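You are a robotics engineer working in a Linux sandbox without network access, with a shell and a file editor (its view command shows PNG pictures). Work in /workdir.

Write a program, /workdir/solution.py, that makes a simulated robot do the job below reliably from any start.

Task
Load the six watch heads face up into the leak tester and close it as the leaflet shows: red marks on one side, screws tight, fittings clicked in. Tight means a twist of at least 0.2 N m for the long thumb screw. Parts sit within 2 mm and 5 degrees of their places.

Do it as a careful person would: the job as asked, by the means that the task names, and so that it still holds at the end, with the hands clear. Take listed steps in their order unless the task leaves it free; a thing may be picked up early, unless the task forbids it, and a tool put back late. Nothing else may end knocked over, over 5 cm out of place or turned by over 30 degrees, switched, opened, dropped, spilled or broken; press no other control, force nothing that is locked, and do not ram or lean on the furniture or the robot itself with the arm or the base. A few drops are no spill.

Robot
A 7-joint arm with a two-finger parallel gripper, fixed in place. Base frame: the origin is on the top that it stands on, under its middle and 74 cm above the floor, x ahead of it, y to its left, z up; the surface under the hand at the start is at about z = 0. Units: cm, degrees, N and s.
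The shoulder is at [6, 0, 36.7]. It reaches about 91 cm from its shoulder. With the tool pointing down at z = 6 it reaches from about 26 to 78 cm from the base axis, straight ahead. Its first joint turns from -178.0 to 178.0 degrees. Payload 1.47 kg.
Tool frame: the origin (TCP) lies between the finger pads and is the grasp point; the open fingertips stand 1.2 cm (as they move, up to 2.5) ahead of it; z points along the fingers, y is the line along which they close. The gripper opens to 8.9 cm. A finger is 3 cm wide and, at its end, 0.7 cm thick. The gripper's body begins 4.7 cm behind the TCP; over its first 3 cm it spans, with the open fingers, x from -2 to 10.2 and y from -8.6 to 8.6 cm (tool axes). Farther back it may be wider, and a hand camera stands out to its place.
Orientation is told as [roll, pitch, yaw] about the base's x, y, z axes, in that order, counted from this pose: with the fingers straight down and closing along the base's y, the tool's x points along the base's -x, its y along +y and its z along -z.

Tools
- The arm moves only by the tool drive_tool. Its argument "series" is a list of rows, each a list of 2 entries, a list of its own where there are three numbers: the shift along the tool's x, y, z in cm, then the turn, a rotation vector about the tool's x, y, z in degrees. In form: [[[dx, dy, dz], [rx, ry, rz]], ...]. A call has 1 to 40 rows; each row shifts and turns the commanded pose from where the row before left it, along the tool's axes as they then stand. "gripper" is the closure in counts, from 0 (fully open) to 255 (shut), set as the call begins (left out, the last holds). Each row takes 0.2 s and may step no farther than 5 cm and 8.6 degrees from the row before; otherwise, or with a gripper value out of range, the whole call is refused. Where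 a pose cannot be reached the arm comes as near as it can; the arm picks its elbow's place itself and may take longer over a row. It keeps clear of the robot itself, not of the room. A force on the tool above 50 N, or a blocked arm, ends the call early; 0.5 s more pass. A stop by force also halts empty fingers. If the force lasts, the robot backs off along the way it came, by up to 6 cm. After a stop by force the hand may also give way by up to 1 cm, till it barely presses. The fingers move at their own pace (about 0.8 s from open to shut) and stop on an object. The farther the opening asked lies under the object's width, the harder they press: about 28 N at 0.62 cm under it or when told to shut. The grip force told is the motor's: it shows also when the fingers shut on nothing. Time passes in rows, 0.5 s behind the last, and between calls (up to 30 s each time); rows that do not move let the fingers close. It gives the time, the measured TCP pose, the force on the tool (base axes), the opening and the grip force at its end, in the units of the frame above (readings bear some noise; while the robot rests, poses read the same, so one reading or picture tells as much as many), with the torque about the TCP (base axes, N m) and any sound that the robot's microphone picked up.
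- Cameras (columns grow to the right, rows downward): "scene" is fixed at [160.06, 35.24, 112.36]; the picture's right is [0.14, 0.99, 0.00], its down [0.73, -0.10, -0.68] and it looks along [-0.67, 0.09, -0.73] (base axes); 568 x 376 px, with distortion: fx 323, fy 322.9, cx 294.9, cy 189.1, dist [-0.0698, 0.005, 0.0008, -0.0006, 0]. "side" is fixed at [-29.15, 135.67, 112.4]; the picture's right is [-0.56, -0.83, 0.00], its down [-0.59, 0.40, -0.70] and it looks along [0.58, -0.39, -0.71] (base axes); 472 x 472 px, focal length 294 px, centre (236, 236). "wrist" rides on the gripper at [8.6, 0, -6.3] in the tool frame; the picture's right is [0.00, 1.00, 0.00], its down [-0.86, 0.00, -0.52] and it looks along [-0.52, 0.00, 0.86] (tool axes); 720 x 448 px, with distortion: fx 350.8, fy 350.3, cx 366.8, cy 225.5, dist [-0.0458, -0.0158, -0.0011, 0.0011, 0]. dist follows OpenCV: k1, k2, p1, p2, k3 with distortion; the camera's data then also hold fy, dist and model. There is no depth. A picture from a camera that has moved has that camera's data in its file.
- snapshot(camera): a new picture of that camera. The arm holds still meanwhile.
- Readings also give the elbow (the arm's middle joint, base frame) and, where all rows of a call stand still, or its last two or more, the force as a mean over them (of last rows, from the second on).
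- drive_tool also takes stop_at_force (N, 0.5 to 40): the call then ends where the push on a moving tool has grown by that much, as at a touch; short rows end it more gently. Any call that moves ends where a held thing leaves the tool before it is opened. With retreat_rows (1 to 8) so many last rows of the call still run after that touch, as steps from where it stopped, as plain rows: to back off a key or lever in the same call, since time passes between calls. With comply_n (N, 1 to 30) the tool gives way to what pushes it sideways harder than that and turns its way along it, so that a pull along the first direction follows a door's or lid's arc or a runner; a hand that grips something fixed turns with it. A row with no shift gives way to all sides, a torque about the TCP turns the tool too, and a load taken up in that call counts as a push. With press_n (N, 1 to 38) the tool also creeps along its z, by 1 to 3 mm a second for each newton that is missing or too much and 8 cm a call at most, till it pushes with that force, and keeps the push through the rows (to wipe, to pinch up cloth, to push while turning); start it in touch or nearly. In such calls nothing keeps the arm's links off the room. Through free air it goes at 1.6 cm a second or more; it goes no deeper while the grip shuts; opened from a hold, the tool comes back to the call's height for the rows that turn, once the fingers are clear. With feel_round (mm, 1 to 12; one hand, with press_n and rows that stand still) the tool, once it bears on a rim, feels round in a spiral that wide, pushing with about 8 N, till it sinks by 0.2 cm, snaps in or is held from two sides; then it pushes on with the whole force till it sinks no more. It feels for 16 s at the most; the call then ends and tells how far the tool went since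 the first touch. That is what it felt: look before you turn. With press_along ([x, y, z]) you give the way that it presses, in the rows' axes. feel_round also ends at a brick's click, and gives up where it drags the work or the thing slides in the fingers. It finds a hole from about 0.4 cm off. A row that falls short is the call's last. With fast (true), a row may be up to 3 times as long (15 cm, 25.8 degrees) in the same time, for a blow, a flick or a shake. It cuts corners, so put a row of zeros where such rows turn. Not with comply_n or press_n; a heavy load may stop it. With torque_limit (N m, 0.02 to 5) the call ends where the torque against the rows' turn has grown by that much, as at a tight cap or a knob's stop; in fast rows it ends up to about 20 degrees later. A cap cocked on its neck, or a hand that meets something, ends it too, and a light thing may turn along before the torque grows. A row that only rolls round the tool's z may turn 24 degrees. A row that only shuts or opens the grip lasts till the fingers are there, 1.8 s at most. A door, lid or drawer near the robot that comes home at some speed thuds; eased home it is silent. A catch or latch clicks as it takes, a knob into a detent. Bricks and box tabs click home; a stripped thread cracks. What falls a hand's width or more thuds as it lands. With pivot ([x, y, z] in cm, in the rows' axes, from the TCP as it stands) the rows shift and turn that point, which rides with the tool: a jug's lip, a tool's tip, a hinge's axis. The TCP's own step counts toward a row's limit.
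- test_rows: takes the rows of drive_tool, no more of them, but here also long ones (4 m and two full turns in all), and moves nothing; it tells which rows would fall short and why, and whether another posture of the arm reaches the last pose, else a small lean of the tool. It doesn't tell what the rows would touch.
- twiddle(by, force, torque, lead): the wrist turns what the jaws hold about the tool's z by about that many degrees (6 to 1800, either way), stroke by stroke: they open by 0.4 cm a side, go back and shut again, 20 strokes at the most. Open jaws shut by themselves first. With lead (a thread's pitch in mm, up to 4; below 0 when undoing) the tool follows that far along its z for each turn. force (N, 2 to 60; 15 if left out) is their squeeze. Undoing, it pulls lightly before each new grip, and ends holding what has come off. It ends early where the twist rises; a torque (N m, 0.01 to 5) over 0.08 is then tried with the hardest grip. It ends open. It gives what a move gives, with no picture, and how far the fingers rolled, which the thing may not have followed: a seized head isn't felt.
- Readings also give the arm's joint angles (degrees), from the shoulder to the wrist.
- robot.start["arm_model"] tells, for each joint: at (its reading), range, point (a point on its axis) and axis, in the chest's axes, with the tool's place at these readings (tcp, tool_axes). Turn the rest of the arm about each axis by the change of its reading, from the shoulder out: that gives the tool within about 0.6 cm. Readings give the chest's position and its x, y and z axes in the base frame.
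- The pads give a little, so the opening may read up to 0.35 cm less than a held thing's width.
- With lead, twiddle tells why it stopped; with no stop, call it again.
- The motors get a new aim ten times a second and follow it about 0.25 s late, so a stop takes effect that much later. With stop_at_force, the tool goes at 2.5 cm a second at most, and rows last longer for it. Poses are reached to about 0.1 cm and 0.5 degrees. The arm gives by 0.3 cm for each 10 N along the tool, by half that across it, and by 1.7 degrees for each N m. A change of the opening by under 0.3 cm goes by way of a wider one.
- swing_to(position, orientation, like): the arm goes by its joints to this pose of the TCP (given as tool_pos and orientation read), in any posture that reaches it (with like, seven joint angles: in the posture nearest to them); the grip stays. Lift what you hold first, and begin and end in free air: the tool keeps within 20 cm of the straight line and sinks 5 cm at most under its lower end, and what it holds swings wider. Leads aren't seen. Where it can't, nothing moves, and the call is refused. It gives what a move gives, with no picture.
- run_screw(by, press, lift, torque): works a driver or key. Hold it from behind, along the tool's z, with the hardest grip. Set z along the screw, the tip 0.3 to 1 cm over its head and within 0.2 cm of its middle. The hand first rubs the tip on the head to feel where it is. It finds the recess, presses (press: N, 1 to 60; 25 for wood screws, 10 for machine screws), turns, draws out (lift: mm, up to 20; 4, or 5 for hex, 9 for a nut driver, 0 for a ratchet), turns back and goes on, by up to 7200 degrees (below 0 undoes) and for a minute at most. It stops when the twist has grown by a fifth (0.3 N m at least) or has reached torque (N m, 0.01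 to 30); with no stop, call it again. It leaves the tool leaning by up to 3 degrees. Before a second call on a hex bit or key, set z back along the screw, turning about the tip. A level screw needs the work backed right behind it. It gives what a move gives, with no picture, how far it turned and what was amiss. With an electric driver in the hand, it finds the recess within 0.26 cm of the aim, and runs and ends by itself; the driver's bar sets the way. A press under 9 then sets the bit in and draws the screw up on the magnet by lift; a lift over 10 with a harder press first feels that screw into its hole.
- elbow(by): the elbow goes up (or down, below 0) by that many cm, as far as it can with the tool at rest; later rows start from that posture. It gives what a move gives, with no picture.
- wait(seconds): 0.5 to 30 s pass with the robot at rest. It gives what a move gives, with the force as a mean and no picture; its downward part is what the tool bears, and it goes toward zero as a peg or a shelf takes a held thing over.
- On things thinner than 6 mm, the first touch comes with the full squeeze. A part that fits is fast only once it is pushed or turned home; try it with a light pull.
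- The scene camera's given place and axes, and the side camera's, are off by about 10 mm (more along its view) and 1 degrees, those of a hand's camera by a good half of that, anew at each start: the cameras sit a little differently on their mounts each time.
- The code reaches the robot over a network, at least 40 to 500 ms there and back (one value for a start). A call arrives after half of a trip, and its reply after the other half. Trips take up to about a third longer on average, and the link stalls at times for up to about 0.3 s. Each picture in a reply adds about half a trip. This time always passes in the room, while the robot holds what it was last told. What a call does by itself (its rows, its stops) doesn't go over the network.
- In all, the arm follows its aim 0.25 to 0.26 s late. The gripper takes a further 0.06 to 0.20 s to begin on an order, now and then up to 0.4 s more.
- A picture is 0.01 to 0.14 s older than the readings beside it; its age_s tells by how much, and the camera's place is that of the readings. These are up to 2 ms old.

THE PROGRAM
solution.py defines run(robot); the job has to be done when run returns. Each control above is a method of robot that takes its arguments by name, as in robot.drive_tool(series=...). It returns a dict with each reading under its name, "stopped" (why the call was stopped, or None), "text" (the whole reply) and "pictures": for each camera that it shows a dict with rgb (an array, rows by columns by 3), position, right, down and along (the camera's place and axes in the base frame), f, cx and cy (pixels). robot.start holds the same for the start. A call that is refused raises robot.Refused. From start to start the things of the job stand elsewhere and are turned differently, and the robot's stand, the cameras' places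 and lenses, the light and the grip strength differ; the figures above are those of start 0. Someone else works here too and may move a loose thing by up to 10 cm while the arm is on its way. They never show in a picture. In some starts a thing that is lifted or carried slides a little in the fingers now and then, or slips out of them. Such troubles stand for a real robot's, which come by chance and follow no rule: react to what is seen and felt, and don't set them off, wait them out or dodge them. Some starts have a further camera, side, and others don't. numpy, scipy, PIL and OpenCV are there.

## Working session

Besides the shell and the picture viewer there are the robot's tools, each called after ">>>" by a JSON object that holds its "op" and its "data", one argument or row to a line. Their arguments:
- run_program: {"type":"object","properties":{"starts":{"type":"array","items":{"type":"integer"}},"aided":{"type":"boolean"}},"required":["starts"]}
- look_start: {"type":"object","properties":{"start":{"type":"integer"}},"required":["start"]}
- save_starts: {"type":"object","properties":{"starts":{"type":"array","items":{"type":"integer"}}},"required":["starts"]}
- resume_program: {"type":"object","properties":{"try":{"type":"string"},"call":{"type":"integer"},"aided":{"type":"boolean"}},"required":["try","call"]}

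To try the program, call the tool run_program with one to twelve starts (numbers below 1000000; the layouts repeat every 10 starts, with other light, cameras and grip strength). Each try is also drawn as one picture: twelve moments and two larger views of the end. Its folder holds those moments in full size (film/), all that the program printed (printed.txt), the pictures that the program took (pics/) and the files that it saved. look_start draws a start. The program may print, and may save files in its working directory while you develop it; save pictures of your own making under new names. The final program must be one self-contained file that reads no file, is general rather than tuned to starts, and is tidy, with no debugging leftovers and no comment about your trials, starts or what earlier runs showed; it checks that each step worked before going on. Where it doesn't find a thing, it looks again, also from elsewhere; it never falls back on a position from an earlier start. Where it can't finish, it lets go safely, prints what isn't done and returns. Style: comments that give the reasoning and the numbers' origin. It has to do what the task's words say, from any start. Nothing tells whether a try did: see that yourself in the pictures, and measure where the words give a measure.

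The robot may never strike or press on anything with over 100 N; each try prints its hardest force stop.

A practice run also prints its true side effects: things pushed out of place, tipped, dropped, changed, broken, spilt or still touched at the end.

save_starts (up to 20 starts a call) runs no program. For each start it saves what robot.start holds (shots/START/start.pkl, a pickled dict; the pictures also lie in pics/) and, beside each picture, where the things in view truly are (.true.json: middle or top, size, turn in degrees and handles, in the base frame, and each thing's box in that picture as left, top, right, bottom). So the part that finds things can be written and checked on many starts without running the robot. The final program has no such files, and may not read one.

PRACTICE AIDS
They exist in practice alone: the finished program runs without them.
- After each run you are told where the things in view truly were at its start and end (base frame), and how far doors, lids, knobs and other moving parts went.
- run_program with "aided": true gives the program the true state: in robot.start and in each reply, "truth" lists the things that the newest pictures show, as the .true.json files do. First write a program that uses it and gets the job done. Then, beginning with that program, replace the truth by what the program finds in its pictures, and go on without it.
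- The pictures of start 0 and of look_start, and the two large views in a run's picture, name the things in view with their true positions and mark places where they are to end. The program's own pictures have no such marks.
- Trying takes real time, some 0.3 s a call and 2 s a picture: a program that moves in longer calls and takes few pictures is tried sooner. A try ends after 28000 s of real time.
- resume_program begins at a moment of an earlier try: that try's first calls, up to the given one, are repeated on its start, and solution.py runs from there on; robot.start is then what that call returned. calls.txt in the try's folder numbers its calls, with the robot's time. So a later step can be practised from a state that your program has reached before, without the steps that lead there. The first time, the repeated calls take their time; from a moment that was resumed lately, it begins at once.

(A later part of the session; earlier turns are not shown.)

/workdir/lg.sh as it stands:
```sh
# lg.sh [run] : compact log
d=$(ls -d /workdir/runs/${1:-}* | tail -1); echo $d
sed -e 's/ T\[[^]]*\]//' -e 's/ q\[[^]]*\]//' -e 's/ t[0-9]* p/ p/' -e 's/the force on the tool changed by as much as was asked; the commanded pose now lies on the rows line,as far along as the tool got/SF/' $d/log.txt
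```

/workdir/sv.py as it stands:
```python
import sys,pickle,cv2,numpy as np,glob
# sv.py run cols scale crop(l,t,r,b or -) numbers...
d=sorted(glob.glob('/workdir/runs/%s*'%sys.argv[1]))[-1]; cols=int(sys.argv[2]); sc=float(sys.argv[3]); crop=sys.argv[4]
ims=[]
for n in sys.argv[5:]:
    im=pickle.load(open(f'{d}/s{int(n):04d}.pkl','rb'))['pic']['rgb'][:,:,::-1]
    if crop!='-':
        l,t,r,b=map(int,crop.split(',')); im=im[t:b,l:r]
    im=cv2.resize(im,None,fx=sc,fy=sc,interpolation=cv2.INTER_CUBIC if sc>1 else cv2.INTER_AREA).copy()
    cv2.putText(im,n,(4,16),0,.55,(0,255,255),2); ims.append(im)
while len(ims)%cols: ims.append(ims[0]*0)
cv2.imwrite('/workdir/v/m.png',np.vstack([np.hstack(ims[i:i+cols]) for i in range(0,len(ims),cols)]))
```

>>> {"op": "run_program", "data": {
  "starts": [74,81,95,97],
  "aided": true
}}

```text
start 74: the program ran to its end; ended at 1050 s after 537 calls; force stops 0; side effects: none; picture: runs/035_start74/film.png
truly, at the start (base frame, cm): round watch rack middle [87.1, 0.7, 1.8], turned 179.0 degrees; round watch rack middle [72.7, 0.8, 1.8], turned 179.0 degrees; clear chamber tube middle [71.6, -13.8, 3.1], turned 179.0 degrees; blue chamber lid middle [87.2, -13.9, 2.2], turned 179.0 degrees; sealed watch head middle [35.4, 6.2, 1.5], turned -114.0 degrees; sealed watch head middle [27.9, 6.7, 1.5], turned -91.0 degrees; sealed watch head middle [20.4, 7.2, 1.5], turned -68.0 degrees; sealed watch head middle [34.9, -0.8, 1.5], turned -45.0 degrees; sealed watch head middle [27.4, -0.3, 1.5], turned -22.0 degrees; sealed watch head middle [19.9, 0.2, 1.5], turned 1.0 degrees; long thumb screw middle [34.9, -15.5, 4.4], turned 176.0 degrees; long thumb screw middle [29.3, -15.1, 4.4], turned 176.0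 degrees; long thumb screw middle [23.7, -14.8, 4.4], turned 176.0 degrees; long thumb screw middle [18.1, -14.4, 4.4], turned 176.0 degrees; pressure gauge middle [26.9, -8.0, 2.4], turned 176.0 degrees; red bleed valve middle [34.4, -8.4, 2.3], turned 176.0 degrees
truly, at the end (base frame, cm): round watch rack middle [50.9, -9.0, 4.2], turned 57.0 degrees; round watch rack middle [51.0, -9.0, 2.4], turned 179.0 degrees; clear chamber tube middle [51.0, -9.0, 3.7], turned -86.0 degrees; blue chamber lid middle [51.0, -9.1, 7.2], turned 180.0 degrees; long thumb screw middle [45.6, -14.4, 5.8], turned -173.0 degrees; long thumb screw middle [56.4, -3.6, 5.8], turned -153.0 degrees; long thumb screw middle [45.6, -3.6, 5.8], turned -154.0 degrees; long thumb screw middle [56.4, -14.4, 5.8], turned -154.0 degrees; pressure gauge middle [26.9, -8.0, 2.4], turned 176.0 degrees; red bleed valve middle [34.4, -8.5, 2.3], turned 176.0 degrees; black hand pump middle [19.4, -7.5, 4.8], turned 176.0 degrees; leak tester base middle [51.0, -9.0, 1.2], turned 180.0 degrees; leak tester leaflet middle [52.7, -39.6, 13.3], turned -171.0 degrees; chamber parts board middle [79.9, -7.0, 0.3], turned 179.0 degrees; fittings board middle [27.2, -3.5, 3.2], turned 176.0 degrees

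start 81: the program ran to its end; ended at 944 s after 564 calls; force stops 0; side effects: none; picture: runs/035_start81/film.png
truly, at the start (base frame, cm): round watch rack middle [-1.4, -47.3, 1.8], turned -6.0 degrees; round watch rack middle [12.9, -48.7, 1.8], turned -6.0 degrees; clear chamber tube middle [15.4, -34.3, 3.1], turned -6.0 degrees; blue chamber lid middle [-0.1, -32.8, 2.2], turned -6.0 degrees; sealed watch head middle [51.6, -51.1, 1.5], turned 67.0 degrees; sealed watch head middle [59.1, -51.5, 1.5], turned 90.0 degrees; sealed watch head middle [66.6, -51.8, 1.5], turned 113.0 degrees; sealed watch head middle [51.9, -44.1, 1.5], turned 136.0 degrees; sealed watch head middle [59.4, -44.5, 1.5], turned 159.0 degrees; sealed watch head middle [66.9, -44.8, 1.5], turned -178.0 degrees; long thumb screw middle [51.8, -29.4, 4.4], turned -3.0 degrees; long thumb screw middle [57.4, -29.6, 4.4], turned -3.0 degrees; long thumb screw middle [63.0, -29.9, 4.4], turned -3.0 degrees; long thumb screw middle [68.6, -30.2, 4.4], turned -3.0 degrees; pressure gauge middle [59.8, -36.8, 2.4], turned -3.0 degrees; red bleed valve middle [52.3, -36.4, 2.3], turned -3.0 degrees
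truly, at the end (base frame, cm): round watch rack middle [34.0, -36.0, 4.2], turned -120.0 degrees; round watch rack middle [34.0, -36.0, 2.4], turned 0.0 degrees; clear chamber tube middle [34.0, -36.0, 3.7], turned 59.0 degrees; blue chamber lid middle [34.0, -36.1, 7.2], turned 0.0 degrees; sealed watch head middle [31.6, -37.4, 2.0], turned 3.0 degrees; sealed watch head middle [36.4, -37.5, 3.8], turned 69.0 degrees; sealed watch head middle [31.5, -37.4, 3.8], turned -24.0 degrees; sealed watch head middle [34.1, -33.2, 2.0], turned 113.0 degrees; sealed watch head middle [36.5, -37.5, 2.0], turned 165.0 degrees; sealed watch head middle [33.9, -33.2, 3.8], turned 163.0 degrees; long thumb screw middle [39.4, -30.6, 5.8], turned -11.0 degrees; long thumb screw middle [28.6, -41.4, 5.8], turned -32.0 degrees; long thumb screw middle [39.4, -41.4, 5.8], turned -8.0 degrees; long thumb screw middle [28.6, -30.6, 5.8], turned -17.0 degrees; pressure gauge middle [59.8, -36.8, 2.4], turned -3.0 degrees; black hand pump middle [67.3, -37.2, 4.8], turned -3.0 degrees

start 95: the program ran to its end; ended at 3900 s after 1577 calls; force stops 0; side effects: none; picture: runs/035_start95/film.png
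truly, at the start (base frame, cm): round watch rack middle [45.8, -61.4, 1.8], turned 93.0 degrees; round watch rack middle [45.1, -47.0, 1.8], turned 93.0 degrees; clear chamber tube middle [30.5, -46.7, 3.1], turned 93.0 degrees; blue chamber lid middle [31.2, -62.3, 2.2], turned 93.0 degrees; sealed watch head middle [51.8, -8.9, 1.5], turned 162.0 degrees; sealed watch head middle [51.5, -1.4, 1.5], turned -175.0 degrees; sealed watch head middle [51.2, 6.0, 1.5], turned -152.0 degrees; sealed watch head middle [44.8, -9.2, 1.5], turned -129.0 degrees; sealed watch head middle [44.5, -1.7, 1.5], turned -106.0 degrees; sealed watch head middle [44.2, 5.8, 1.5], turned -83.0 degrees; long thumb screw middle [30.2, -10.8, 4.4], turned 92.0 degrees; long thumb screw middle [29.9, -5.2, 4.4], turned 92.0 degrees; long thumb screw middle [29.7, 0.4, 4.4], turned 92.0 degrees; long thumb screw middle [29.4, 6.0, 4.4], turned 92.0 degrees; pressure gauge middle [36.8, -2.1, 2.4], turned 92.0 degrees; red bleed valve middle [37.1, -9.6, 2.3], turned 92.0 degrees
truly, at the end (base frame, cm): round watch rack middle [36.0, -25.9, 4.3], turned 86.0 degrees; round watch rack middle [36.0, -26.1, 2.4], turned -30.0 degrees; clear chamber tube middle [22.4, -34.5, 2.5], turned -19.0 degrees; blue chamber lid middle [36.1, -17.2, 3.8], turned 106.0 degrees; sealed watch head middle [33.1, -26.1, 2.0], turned -178.0 degrees; sealed watch head middle [37.3, -28.5, 4.2], turned 151.0 degrees; sealed watch head middle [33.2, -25.7, 3.9], turned -167.0 degrees; sealed watch head middle [37.5, -23.7, 2.0], turned -90.0 degrees; sealed watch head middle [37.5, -28.6, 2.0], turned -164.0 degrees; sealed watch head middle [37.7, -23.7, 3.6], turned 171.0 degrees; long thumb screw middle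 [31.7, -46.3, 1.5], turned -8.0 degrees; long thumb screw middle [30.4, -5.1, 4.4], turned 99.0 degrees; long thumb screw middle [30.1, 0.5, 4.4], turned 78.0 degrees; long thumb screw middle [29.9, 6.1, 4.4], turned 87.0 degrees; pressure gauge middle [37.2, -2.0, 2.4], turned 92.0 degrees; red bleed valve middle [37.5, -9.5, 2.3], turned 92.0 degrees

start 97: the program ran to its end; ended at 929 s after 582 calls; force stops 0; side effects: none; picture: runs/035_start97/film.png
truly, at the start (base frame, cm): round watch rack middle [76.0, -9.8, 1.8], turned 139.0 degrees; round watch rack middle [65.1, -0.4, 1.8], turned 139.0 degrees; clear chamber tube middle [54.8, -10.8, 3.1], turned 139.0 degrees; blue chamber lid middle [66.6, -21.0, 2.2], turned 139.0 degrees; sealed watch head middle [40.7, 31.8, 1.5], turned -155.0 degrees; sealed watch head middle [35.4, 37.1, 1.5], turned -132.0 degrees; sealed watch head middle [30.1, 42.4, 1.5], turned -109.0 degrees; sealed watch head middle [35.7, 26.9, 1.5], turned -86.0 degrees; sealed watch head middle [30.4, 32.2, 1.5], turned -63.0 degrees; sealed watch head middle [25.1, 37.5, 1.5], turned -40.0 degrees; long thumb screw middle [26.0, 15.8, 4.4], turned 135.0 degrees; long thumb screw middle [22.0, 19.8, 4.4], turned 135.0 degrees; long thumb screw middle [18.0, 23.8, 4.4], turned 135.0 degrees; long thumb screw middle [14.1, 27.7, 4.4], turned 135.0 degrees; pressure gauge middle [25.0, 26.7, 2.4], turned 135.0 degrees; red bleed valve middle [30.3, 21.4, 2.3], turned 135.0 degrees
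truly, at the end (base frame, cm): round watch rack middle [43.8, 7.2, 4.2], turned 136.0 degrees; round watch rack middle [43.8, 7.1, 2.4], turned 136.0 degrees; clear chamber tube middle [43.8, 7.1, 3.7], turned 104.0 degrees; blue chamber lid middle [43.9, 7.2, 7.2], turned 135.0 degrees; sealed watch head middle [46.6, 6.5, 2.0], turned -176.0 degrees; sealed watch head middle [41.8, 5.2, 3.8], turned -170.0 degrees; sealed watch head middle [43.0, 9.8, 3.8], turned -62.0 degrees; sealed watch head middle [41.8, 5.1, 2.0], turned -109.0 degrees; sealed watch head middle [43.0, 9.8, 2.0], turned -78.0 degrees; sealed watch head middle [46.5, 6.4, 3.8], turned -87.0 degrees; long thumb screw middle [36.2, 7.1, 5.8], turned 111.0 degrees; long thumb screw middle [51.5, 7.1, 5.8], turned 99.0 degrees; long thumb screw middle [43.8, 14.7, 5.8], turned 108.0 degrees; long thumb screw middle [43.8, -0.5, 5.8], turned 59.0 degrees; pressure gauge middle [25.0, 26.7, 2.4], turned 135.0 degrees; red bleed valve middle [30.3, 21.4, 2.3], turned 135.0 degrees
```

```bash
cd /workdir; cat > ev2.sh <<'EOF'
sh /workdir/lg.sh $1 | awk '/^[0-9]+ /{n=$1} /^# (DROP|OK|FAIL|LOST|SLIP|SPOIL|turn_over|tumbled|plan|closer|pocket|hunt|UNTW|===)|^#T (round|clear|blue|leak tester b|sealed)/{print n, $0} /passed its limit|blocked|drive.*OOR|leant/{print}' | sed -e 's/array(//g' -e 's/  */ /g' | cut -c1-${2:-130}
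EOF
sh ev2.sh 035_start95 | head -150
```

```text
 # === STEP 0 finding the tester call 0
22 # === STEP 1 finding the parts call 22
33 # === STEP 2 the lower rack and its three heads call 33
33 # plan watch rack 4.15 [-50.24 61.23 3.78 0. 0. 2.87]
41 # DROP watch rack [ 42.76 -39.54 6.96]
43 # SLIP watch rack [[ 45.18, -46.99, 0. ]), [ 39.72, -32.58, 0. ])]
43 # LOST watch rack
50 #T round watch rack [41.6, -36.6, 2.7] yaw 87.0 tilt 12 z [0.3, 5.2]
52 # hunt watch rack [ 45.18 -46.99 0. ] <[ 41.57 -36.36 1.58] y88.2 l12.1 m0.90 n349> <[ 41.57 -36.36 1.58] y88.2 l12.1 m0.90 n34
58 # closer <[ 41.57 -36.38 1.57] y88.1 l11.9 m0.92 n428>
58 # plan watch rack 3.25 [-46. 51.46 4.68 -11.94 0.5 63.67]
68 #T round watch rack [36.0, -25.9, 4.6] yaw -30.0 tilt 1 z [3.3, 6.0]
79 #T round watch rack [36.0, -26.0, 2.4] yaw -30.0 tilt 0 z [1.2, 3.6]
79 # OK watch rack
79 # plan watch head 6.40 [-13.38 39.93 3.78 0. 0. 3.38]
88 #T sealed watch head [37.6, -23.9, 3.6] yaw -89.0 tilt 0 z [3.1, 4.2]
100 #T sealed watch head [37.5, -23.6, 2.0] yaw -89.0 tilt 0 z [1.5, 2.6]
100 # OK watch head
100 # SPOIL [ 34.21 -27.09 0. ] 84.37
100 # plan watch head 6.37 [-11.04 46.69 3.78 0. 0. 1.04]
109 #T sealed watch head [31.2, -26.5, 3.7] yaw -174.0 tilt 0 z [3.1, 4.2]
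109 # LOST tester base
111 #T sealed watch head [52.0, -8.9, 3.6] yaw 163.0 tilt 0 z [3.1, 4.2]
125 # hunt tester base [ 34.21 -27.09 0. ] <[ 36.02 -26.02 -0.02] y90.0 l0.1 m0.96 n627> <[ 36.02 -26.02 -0.02] y90.0 l0.1 m0.96 n
131 # closer <[ 36.02 -26.05 0.01] y90.0 l0.1 m0.96 n587>
131 # plan watch head 6.41 [-11.1 46.72 3.78 0. 0. 1.1 ]
141 #T sealed watch head [33.1, -26.0, 4.0] yaw -179.0 tilt 0 z [3.4, 4.5]
152 #T sealed watch head [33.1, -26.1, 2.0] yaw -179.0 tilt 0 z [1.5, 2.6]
152 # OK watch head
152 # plan watch head 6.24 [-2.6 38.57 3.78 0. 0. 2.6 ]
162 #T sealed watch head [37.4, -28.6, 3.7] yaw -165.0 tilt 0 z [3.2, 4.2]
170 #T sealed watch head [37.6, -28.6, 2.0] yaw -164.0 tilt 0 z [1.5, 2.6]
170 # OK watch head
176 # closer <[ 37.55 -23.67 1.51] y-30.4 l0.9 m0.99 n278>
176 # pocket <[ 37.54 -23.66 1.5 ] y-30.4 l0.0 m0.98 n274> [ 0.04 -0.09 0. ]
176 # closer <[ 33.17 -26.21 1.54] y-30.4 l0.6 m0.99 n277>
176 # pocket <[ 33.16 -26.2 1.53] y-30.4 l0.0 m0.99 n272> [-0.01 -0.17 0.03]
176 # closer <[ 37.6 -28.62 1.53] y-30.4 l1.6 m0.98 n276>
176 # pocket <[ 37.6 -28.62 1.53] y-30.4 l1.6 m0.98 n276> [ 0.14 -0.08 0.03]
176 # === STEP 3 the upper rack and its three heads call 176
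176 # plan watch rack 13.35 [-57. 73.59 4. -0. 10. 9.65]
184 # DROP watch rack [ 43.21 -42.87 8.5 ]
186 # SLIP watch rack [[ 45.76, -61.36, 0. ]), [ 43.91, -46.2 , 0. ]), [ 39.29, -32.35, 0. ])]
186 # LOST watch rack
192 #T round watch rack [42.7, -41.9, 1.8] yaw 86.0 tilt 0 z [0.6, 3.0]
195 # hunt watch rack [ 45.76 -61.36 0. ] <[ 42.8 -41.97 0.7 ] y-154.1 l0.0 m0.87 n176> <[ 42.8 -41.97 0.7 ] y85.9 l0.0 m0.87 n176
200 # closer <[ 42.75 -41.88 0.57] y-154.1 l0.7 m0.93 n414>
200 # plan watch rack 2.59 [-48.73 55.72 3.76 0. 0. 4.64]
210 #T round watch rack [50.0, -22.1, 3.3] yaw 120.0 tilt 0 z [2.1, 4.5]
210 #T leak tester base [36.0, -26.0, 1.2] yaw 90.0 tilt 0 z [0.0, 2.4]
222 #T round watch rack [50.2, -22.1, 1.2] yaw 120.0 tilt 0 z [0.0, 2.4]
225 # closer <[ 37.56 -23.66 1.5 ] y-30.4 l1.2 m0.98 n276>
225 # pocket <[ 37.54 -23.65 1.48] y-30.4 l0.0 m0.99 n274> [ 0.05 -0.07 -0.02]
225 # closer <[ 33.16 -26.18 1.5 ] y-30.4 l0.2 m0.99 n273>
225 # pocket <[ 33.16 -26.18 1.51] y-30.4 l0.0 m0.99 n273> [-0.01 -0.16 0.01]
225 # closer <[ 37.59 -28.6 1.49] y-30.4 l1.4 m0.98 n277>
225 # pocket <[ 37.59 -28.62 1.49] y-30.4 l0.0 m0.99 n273> [ 0.13 -0.08 -0.01]
225 # plan watch rack 2.60 [-26.59 49.24 3.18 0. 0. 6.59]
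234 #T round watch rack [36.0, -26.2, 6.3] yaw 90.0 tilt 0 z [5.1, 7.5]
245 #T round watch rack [36.1, -26.1, 4.2] yaw 90.0 tilt 0 z [3.0, 5.4]
245 # OK watch rack
245 # plan watch head 5.80 [-1.82 45.53 3.78 0. 0. 1.82]
254 #T sealed watch head [37.3, -28.4, 5.7] yaw 155.0 tilt 0 z [5.1, 6.2]
268 #T round watch rack [36.1, -26.2, 4.3] yaw 90.0 tilt 6 z [2.3, 6.2]
268 #T sealed watch head [37.5, -28.6, 3.6] yaw 156.0 tilt 6 z [2.8, 4.4]
268 # OK watch head
268 # plan watch head 6.13 [ 8.54 38.64 3.78 0. 0. 1.46]
278 #T sealed watch head [37.4, -23.6, 5.8] yaw 177.0 tilt 0 z [5.2, 6.3]
286 #T sealed watch head [37.6, -23.7, 3.8] yaw 177.0 tilt 0 z [3.3, 4.4]
286 # OK watch head
286 # plan watch head 6.43 [ 7.6 45.59 3.78 0. 0. 2.4 ]
295 #T sealed watch head [33.1, -26.1, 5.4] yaw -162.0 tilt 0 z [4.9, 5.9]
304 #T sealed watch head [33.2, -26.1, 3.8] yaw -162.0 tilt 0 z [3.3, 4.4]
304 # OK watch head
309 # closer <[ 37.52 -28.57 3.32] y-150.1 l1.5 m0.96 n274>
309 # pocket <[ 37.52 -28.57 3.32] y-150.1 l1.5 m0.96 n274> [0.01 0.03 0.02]
309 # closer <[ 37.66 -23.7 3.34] y-150.1 l1.0 m0.97 n280>
309 # pocket <[ 37.65 -23.69 3.33] y-150.1 l0.0 m0.96 n279> [ 0.12 -0.06 0.03]
309 # closer <[ 33.28 -26.13 3.34] y-150.1 l0.5 m0.97 n272>
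309 # pocket <[ 33.28 -26.13 3.33] y-150.1 l0.0 m0.97 n271> [ 0.06 -0.02 0.03]
309 # === STEP 4 the tube call 309
309 # plan chamber tube 0.74 [-68.05 52.34 6.57 0. 0. -1.95]
317 # DROP chamber tube [ 32.5 -34.31 13.3 ]
319 # SLIP chamber tube [[ 30.51, -46.76, 0. ]), [ 34.71, -36.28, 0. ])]
319 # LOST chamber tube
325 #T clear chamber tube [29.6, -37.4, 5.7] yaw -85.0 tilt 92 z [-1.1, 12.4]
328 # hunt chamber tube [ 30.51 -46.76 0. ]
333 # hunt chamber tube [ 34.71 -36.28 0. ]
338 # hunt chamber tube [38.03 -1.05 0. ]
343 # hunt chamber tube [ 38.03 -51.05 0. ]
348 # hunt chamber tube [ 38.03 -26.05 0. ]
354 # hunt chamber tube [50.03 -1.05 0. ]
359 # hunt chamber tube [ 50.03 -51.05 0. ]
364 # hunt chamber tube [ 50.03 -26.05 0. ]
364 # FAIL chamber tube a chamber tube is nowhere to be seen part.frame, part.fitted = self.hunt(part.kind, lost.places, part), Fa
364 # === STEP 5 the lid call 364
364 # plan lid 0.06 [-67.95 67.24 4.86 0. 0. 10.61]
373 #T clear chamber tube [22.4, -34.5, 2.5] yaw -19.0 tilt 0 z [0.0, 5.0]
373 #T blue chamber lid [36.1, -26.2, 9.4] yaw 90.0 tilt 0 z [7.8, 11.1]
385 #T blue chamber lid [36.0, -26.0, 7.0] yaw 90.0 tilt 1 z [5.3, 8.7]
385 # OK lid
385 # === STEP 6 putting in the screws call 385
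385 # plan thumb screw 0.05 [-24.06 26.47 8.89 0. 0. -15.94]
407 #T round watch rack [36.0, -25.9, 4.3] yaw 89.0 tilt 8 z [2.4, 6.1]
407 #T blue chamber lid [35.6, -18.6, 4.1] yaw 101.0 tilt 23 z [0.1, 8.2]
407 #T sealed watch head [37.4, -28.4, 4.2] yaw 155.0 tilt 8 z [3.4, 5.1]
407 #T sealed watch head [33.2, -25.9, 3.9] yaw -163.0 tilt 8 z [3.1, 4.7]
407 #T sealed watch head [37.6, -23.6, 3.6] yaw 177.0 tilt 8 z [2.8, 4.4]
407 # LOST thumb screw
416 # hunt thumb screw [ 30.63 -20.65 2.3 ] <[ 28.1 -20.44 0.16] y-105.4 l79.1 m0.91 n153> <[ 28.51 -20.47 1.85] y-110.0 l97.6 m0.
422 # tumbled <[ 28.11 -20.45 0.25] y-105.5 l78.7 m0.89 n224>
422 # plan thumb screw 527.86 [-53.53 33.83 3.39 0. 20. 118.03]
422 # turn_over 665.76 ([-53.53, 33.83, 3.39, 0. , 20. , 118.03]), np.float64(81.0), [ 33.96, -41.31, 0.92]))
424 # UNTWIST [77.1, -15.8, -139.7, 146.2, 10.2, 34.1, -136.5]
446 # hunt thumb screw [ 33.96 -41.31 0.92] <[ 33.05 -40.85 0.9 ] y-110.9 l79.9 m0.92 n279> <[ 33.06 -40.85 0.94] y-111.1 l80.5 m0
451 # tumbled <[ 33.02 -40.89 0.78] y-110.6 l78.2 m0.91 n284>
451 # plan thumb screw 46.17 [-62.9 53.64 3.85 0. -35. -47.71]
460 # LOST lid
477 # hunt lid [ 36.08 -26. 5.6 ] <[ 35.72 -19.3 2.67] y100.7 l23.5 m0.96 n498> <[ 35.72 -19.3 2.67] y100.7 l23.5 m0.96 n498> <[ 3
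482 # closer <[ 35.69 -19.3 2.64] y100.7 l23.5 m0.98 n551>
482 # plan thumb screw 46.35 [-63.01 53.69 3.85 0. -35. -47.82]
493 # LOST lid
508 # hunt lid [ 35.69 -19.3 5.6 ] <[ 35.7 -19.29 2.63] y100.7 l23.4 m0.97 n520> <[ 35.7 -19.29 2.63] y100.7 l23.4 m0.97 n520> <[ 
514 # closer <[ 35.7 -19.29 2.64] y100.7 l23.5 m0.97 n461>
514 # plan thumb screw 46.24 [-62.78 54.22 3.85 0. -35. -45.49]
524 # LOST lid
543 # hunt lid [ 35.7 -19.29 5.6 ] <[ 35.71 -19.29 2.61] y100.7 l23.4 m0.97 n550> <[ 35.71 -19.29 2.61] y100.7 l23.4 m0.97 n550> <
548 # closer <[ 35.71 -19.29 2.66] y100.8 l23.5 m0.98 n460>
548 # plan thumb screw 46.24 [-62.66 54.07 3.85 -0. -35. -45.34]
559 # LOST lid
574 # hunt lid [ 35.71 -19.29 5.6 ] <[ 35.71 -19.29 2.65] y100.7 l23.5 m0.96 n542> <[ 35.71 -19.29 2.65] y100.7 l23.5 m0.96 n542> 
579 # closer <[ 35.7 -19.29 2.61] y100.7 l23.4 m0.97 n460>
579 # plan thumb screw 46.21 [-62.46 53.9 3.85 0. -35. -44.72]
590 # LOST lid
607 # hunt lid [ 35.7 -19.29 5.6 ] <[ 35.69 -19.29 2.63] y100.7 l23.4 m0.97 n550> <[ 35.69 -19.29 2.63] y100.7 l23.4 m0.97 n550> <
612 # closer <[ 35.69 -19.3 2.62] y100.7 l23.3 m0.98 n461>
612 # plan thumb screw 46.20 [-62.26 53.62 3.85 0. -35. -44.47]
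623 # LOST lid
640 # hunt lid [ 35.69 -19.3 5.6 ] <[ 35.71 -19.3 2.62] y100.7 l23.4 m0.96 n520> <[ 35.71 -19.3 2.62] y100.7 l23.4 m0.96 n520> <[ 
646 # closer <[ 35.68 -19.29 2.64] y100.8 l23.5 m0.97 n460>
646 # plan thumb screw 46.23 [-61.83 53.14 3.85 -0. -35. -44.79]
653 # SLIP thumb screw [[ 33.29, -39.59, 0. ])]
653 # LOST thumb screw
662 # hunt thumb screw [ 33.29 -39.59 0. ] <[ 32.04 -42.94 0.88] y-95.0 l79.9 m0.94 n281> <[ 32.04 -42.94 0.86] y-94.9 l79.7 m0.94
668 # tumbled <[ 32.02 -42.95 0.83] y-94.8 l78.9 m0.91 n281>
668 # FAIL thumb screw the thumb screw keeps getting away 1878, in install _install(self, part, holder, seat, insert); note('OK', 
668 # plan thumb screw 0.04 [-12.22 24.5 8.89 0. 0. 12.22]
677 # LOST lid
688 #T round watch rack [36.1, -26.0, 4.3] yaw 89.0 tilt 7 z [2.4, 6.2]
691 # hunt lid [ 35.68 -19.29 5.6 ] <[ 35.72 -19.24 2.61] y100.9 l23.2 m0.96 n546> <[ 35.72 -19.24 2.61] y100.9 l23.2 m0.96 n546> 
```

```bash
cd /workdir && sh lg.sh 035_start95 | awk '/^[0-9]+ snap/{if($1>320&&$1<375)printf "%s ",$1}'; echo; for r in 74 81 97; do sh ev2.sh 035_start$r 110 | grep -E 'DROP|LOST|SPOIL|FAIL|UNTW|closer.*n[4-6][0-9][0-9]|limit|OOR'; echo; done; python3 sv.py 035_start95 3 0.66 - $(sh lg.sh 035_start95 | awk '/^[0-9]+ snap/{if($1>320&&$1<350)printf "%s ",$1}')
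```

```text
325 328 330 333 335 338 340 343 345 348 351 354 357 359 362 364 366 373 
40 # DROP watch rack [66.75 -2.79 11.27]
42 # LOST watch rack
96 # SPOIL [49. -7.46 0. ] -172.90
105 # LOST tester base
125 # closer <[50.98 -9. 0.01] y179.7 l0.2 m0.96 n528>
177 # DROP watch rack [54.32 -8.63 11.84]
179 # LOST watch rack
195 # closer <[59.81 -8.81 1.29] y32.9 l15.5 m0.87 n437>
283 # LOST watch head
332 # DROP chamber tube [58.16 -5.2 12.98]
334 # LOST chamber tube
348 # closer <[56.72 -7.96 2.28] y46.3 l24.4 m0.83 n441>
462 # SPOIL [ 48.87 -12.28 0. ] -171.52
472 # LOST lid
495 # closer <[51.04 -9.08 5.59] y179.6 l0.3 m0.84 n573>

39 # DROP watch rack [ 22.72 -44.49 7.48]
41 # LOST watch rack
55 # closer <[ 24.56 -43.58 1.62] y-2.8 l12.0 m0.92 n406>
96 # SPOIL [ 36.39 -35.08 0. ] -9.57
106 # LOST tester base
127 # closer <[ 33.98 -35.98 -0.02] y0.1 l0.0 m0.95 n543>
177 # DROP watch rack [ 24.65 -42.22 10.24]
179 # LOST watch rack
327 # DROP chamber tube [ 25.94 -33.74 12.96]
329 # LOST chamber tube
342 # closer <[ 24.61 -35.33 1.83] y134.4 l13.3 m0.90 n430>
493 # SPOIL [ 34.14 -38.88 0. ] -1.85
502 # LOST lid
520 # closer <[ 34. -36.06 5.57] y0.0 l0.2 m0.85 n524>

41 # DROP watch rack [54.5 4.41 7.43]
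43 # LOST watch rack
58 # closer <[53.1 5.13 1.89] y138.9 l17.3 m0.84 n409>
98 # SPOIL [43.75 10.92 0. ] 133.87
107 # LOST tester base
129 # closer <[43.77 7.09 0.07] y135.3 l0.4 m0.98 n545>
178 # LOST watch head
227 # DROP watch rack [57.39 2.77 8.56]
229 # LOST watch rack
244 # closer <[54.77 4.05 1.66] y132.1 l12.2 m0.91 n434>
362 # DROP chamber tube [48.78 -3.09 13.04]
364 # LOST chamber tube
385 # closer <[48.82 4.17 2.25] y16.6 l24.2 m0.81 n461>
501 # SPOIL [41.52 6.86 0. ] 139.86
511 # LOST lid
533 # closer <[43.84 7.07 5.61] y135.1 l0.1 m0.87 n573>
```

View /workdir/v/m.png

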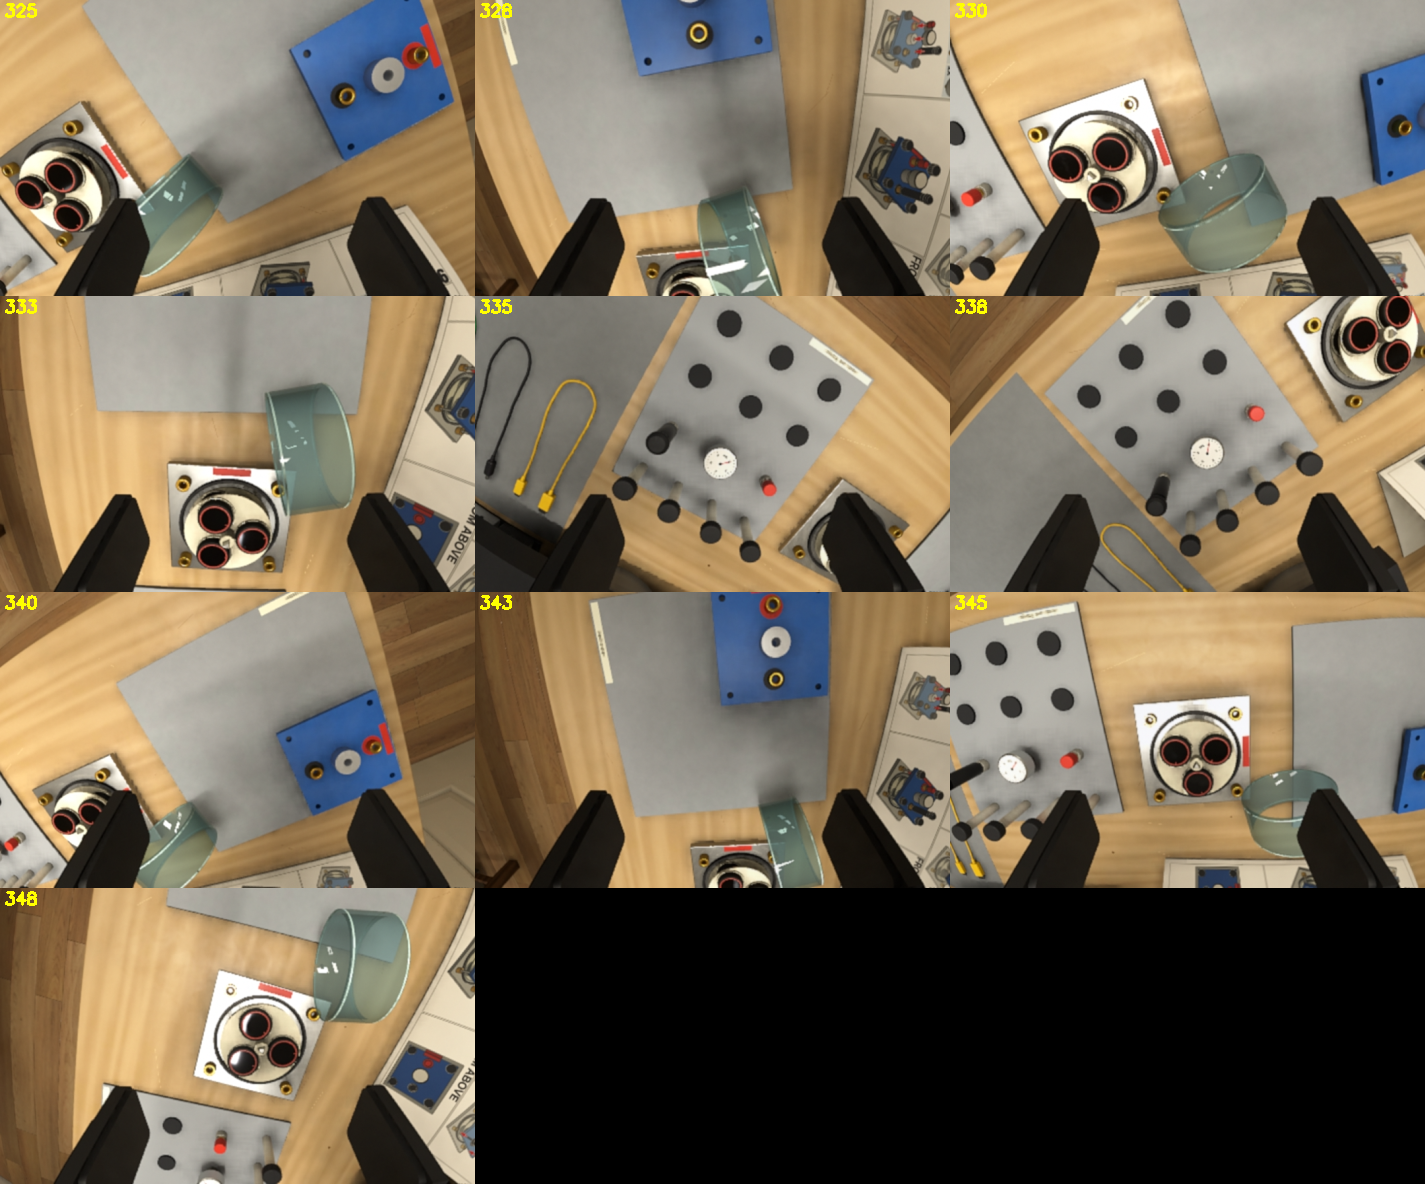

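```bash
cd /workdir && sh lg.sh 035_start74 | grep -B14 -A16 'LOST watch head' | cut -c1-170; echo ======; sh lg.sh 035_start97 | grep -B14 -A22 'LOST watch head' | cut -c1-170
```

```text
#T round watch rack [51.0, -8.9, 4.2] yaw 60.0 tilt 1 z [2.9, 5.5]
#T sealed watch head [53.6, -7.6, 3.8] yaw -112.0 tilt 1 z [3.2, 4.4]
# spot tester base <[50.98 -9.08  0.  ] y179.7 l0.0 m0.97 n106> [ 0.   -0.07  0.  ]
# spot watch head <[48.54 -7.54  3.32] y-21.0 l0.9 m0.99 n126> [-0.01  0.03  0.02]
# OK watch head
# plan watch head 22.45 [ 26.46  15.82   4.09   0.   -15.     3.54]
277 drive {n13} p[20.11,7.05,10.07] o[0.0,-15.0,-149.8] F[0.1,0.3,-0.1] w8.87 
278 elbow {by: 20} p[20.14,7.07,10.08] o[0.0,-15.0,-149.8] F[0.5,-0.4,-0.1] w8.87 OOR: row 1
279 snap
# spot watch head <[20.42  7.16  1.05] y-0.0 l0.0 m1.00 n149> [-0.05 -0.06  0.  ]
280 drive {n1,g123} p[20.13,7.07,10.07] o[0.0,-15.0,-149.8] F[0.3,-0.5,0.0] w4.56 
281 drive {n1,sf6} p[20.09,6.98,6.6] o[0.1,-15.2,-149.8] F[0.5,0.0,-0.9] w4.56 
282 drive {n7,sf6} p[20.19,6.96,4.26] o[0.0,-15.0,-149.8] F[-0.2,0.9,1.6] w4.56 stopped in row 7: SF
283 drive {n1,g255} p[20.15,7.01,4.26] o[0.1,-15.0,-149.9] F[-0.8,-0.4,1.0] w0.01 
# LOST watch head
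284 drive {n1,g123} p[20.15,7.01,4.26] o[0.1,-15.0,-149.9] F[0.0,-0.8,0.3] w4.55 
285 drive {n3} p[20.06,6.96,6.69] o[0.0,-15.0,-149.8] F[-0.6,0.7,-0.8] w4.55 
286 drive {n1} p[20.17,6.98,10.65] o[0.1,-14.8,-149.9] F[0.4,-0.8,-0.6] w4.55 
287 drive {n1,g0} p[20.17,7.02,10.68] o[0.1,-14.9,-149.9] F[-0.4,0.2,0.6] w8.85 
288 drive {n8} p[23.9,13.78,18.17] o[0.1,-5.2,-118.4] F[-0.4,-0.6,0.4] w8.85 
289 elbow {by: 20} p[23.87,13.75,18.14] o[0.1,-5.2,-118.5] F[-0.2,0.0,-0.3] w8.85 OOR: row 1
290 snap
#T sealed watch head [21.2, 3.4, 1.1] yaw -61.0 tilt 0 z [0.6, 1.7]
291 drive {n12} p[27.7,6.05,18.13] o[0.0,-5.1,171.7] F[-0.4,0.8,0.2] w8.85 
292 snap
# hunt watch head [20.42  7.16  1.05] <[21.17  3.38  0.67] y-12.2 l1.0 m0.92 n297> <[21.16  3.38  0.65] y-34.6 l1.3 m0.91 n296> <[21.18  3.36  0.67] y89.3 l2.0 m0.90 n298
293 drive {n11} p[25.19,7.75,12.49] o[0.0,-14.9,-132.3] F[-0.1,-0.4,-0.2] w8.85 
294 snap
295 drive {n12} p[26.63,1.12,12.53] o[0.0,-15.0,157.7] F[0.0,0.3,0.2] w8.85 
296 snap
# closer <[21.19  3.41  0.66] y-12.2 l0.6 m0.90 n301>
======
# spot watch head <[46.57  6.53  1.58] y-24.6 l0.3 m0.99 n147> [-0.    0.19  0.08]
# OK watch head
# plan watch head 7.20 [52.92 40.32  3.78  0.    0.   -2.92]
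170 drive {n11} p[30.43,32.28,9.82] o[-0.1,-0.4,-130.2] F[-1.0,-0.6,-0.8] w8.89 
171 elbow {by: 20} p[30.45,32.27,9.82] o[-0.1,-0.4,-130.3] F[-0.7,-0.2,-0.8] w8.89 OOR: row 1
172 snap
# spot watch head <[30.35 32.15  1.05] y-0.0 l0.0 m1.00 n147> [ 0.04 -0.02  0.  ]
173 drive {n1,g123} p[30.45,32.26,9.82] o[-0.1,-0.4,-130.3] F[-0.5,0.6,-0.5] w4.6 
174 drive {n1,sf6} p[30.25,32.22,6.19] o[0.1,0.0,-130.0] F[0.6,0.4,0.0] w4.6 
175 drive {n7,sf6} p[30.41,32.25,3.7] o[0.1,0.0,-130.0] F[-0.3,0.4,-0.2] w4.6 
176 drive {n1,g255} p[30.39,32.21,3.67] o[-0.1,0.4,-130.0] F[-0.4,-0.9,-1.0] w3.92 
177 drive {n2} p[30.36,32.21,5.14] o[-0.1,0.4,-130.0] F[0.7,0.4,0.0] w3.92 
178 drive {n10} p[43.13,10.02,5.73] o[0.1,0.5,-84.4] F[1.1,0.5,-0.1] w0.0 stopped in row 10: the held thing left the tool; the commanded pose is now the measured one
# SLIP watch head [array([30.29, 32.08,  0.  ]), array([39.5 , 20.23,  0.  ])]
# LOST watch head
179 drive {n1,g123} p[43.13,10.02,5.73] o[0.1,0.5,-84.4] F[0.0,0.6,0.0] w4.65 
180 drive {n3} p[43.11,10.02,8.13] o[0.1,0.5,-84.4] F[0.1,0.6,0.1] w4.65 
181 drive {n2} p[43.03,10.01,12.14] o[0.2,0.5,-84.4] F[-0.2,-0.9,-0.6] w4.65 
182 drive {n1,g0} p[43.07,10.02,12.13] o[0.2,0.5,-84.4] F[0.4,0.8,0.0] w8.88 
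183 drive {n11} p[30.35,33.24,18.6] o[0.2,14.9,-92.2] F[0.2,-0.1,-0.9] w8.88 
184 elbow {by: 20} p[30.36,33.23,18.59] o[0.2,14.9,-92.2] F[-1.0,0.8,0.2] w8.88 OOR: row 1
185 snap
#T sealed watch head [40.4, 17.7, 0.5] yaw -42.0 tilt 0 z [0.0, 1.1]
186 drive {n12} p[31.39,32.46,18.54] o[0.0,14.8,-162.1] F[0.5,0.6,-0.7] w8.88 
187 elbow {by: 20} p[31.36,32.44,18.53] o[0.0,14.8,-162.0] F[-0.2,-0.1,0.8] w8.88 OOR: row 1
188 snap
# hunt watch head [30.29 32.08  0.  ] <[40.43 17.63 -0.06] y111.3 l0.5 m0.98 n252> <[40.42 17.6  -0.09] y38.9 l1.1 m0.97 n254> <[40.43 17.61 -0.07] y-0.0 l0.6 m0.94 n261>
189 drive {n9} p[40.05,17.18,13.21] o[0.0,15.0,-117.7] F[-0.5,0.1,0.4] w8.88 
190 elbow {by: 20} p[40.06,17.19,13.23] o[0.0,15.0,-117.7] F[1.1,0.6,0.6] w8.88 OOR: row 1
191 snap
192 drive {n12} p[39.88,17.68,13.32] o[0.0,14.9,172.2] F[0.4,0.6,-0.3] w8.88 
193 snap
# closer <[40.39 17.7   0.03] y111.3 l0.2 m1.00 n279>
# plan watch head 12.11 [ 27.23  38.67   2.76   0.     0.   -65.93]
194 drive {n8} p[40.29,17.7,8.64] o[0.2,0.0,141.5] F[0.9,0.8,-0.4] w8.88 
195 snap
# spot watch head <[40.36 17.69  0.03] y111.3 l0.0 m1.00 n138> [-0.02 -0.    0.  ]
```

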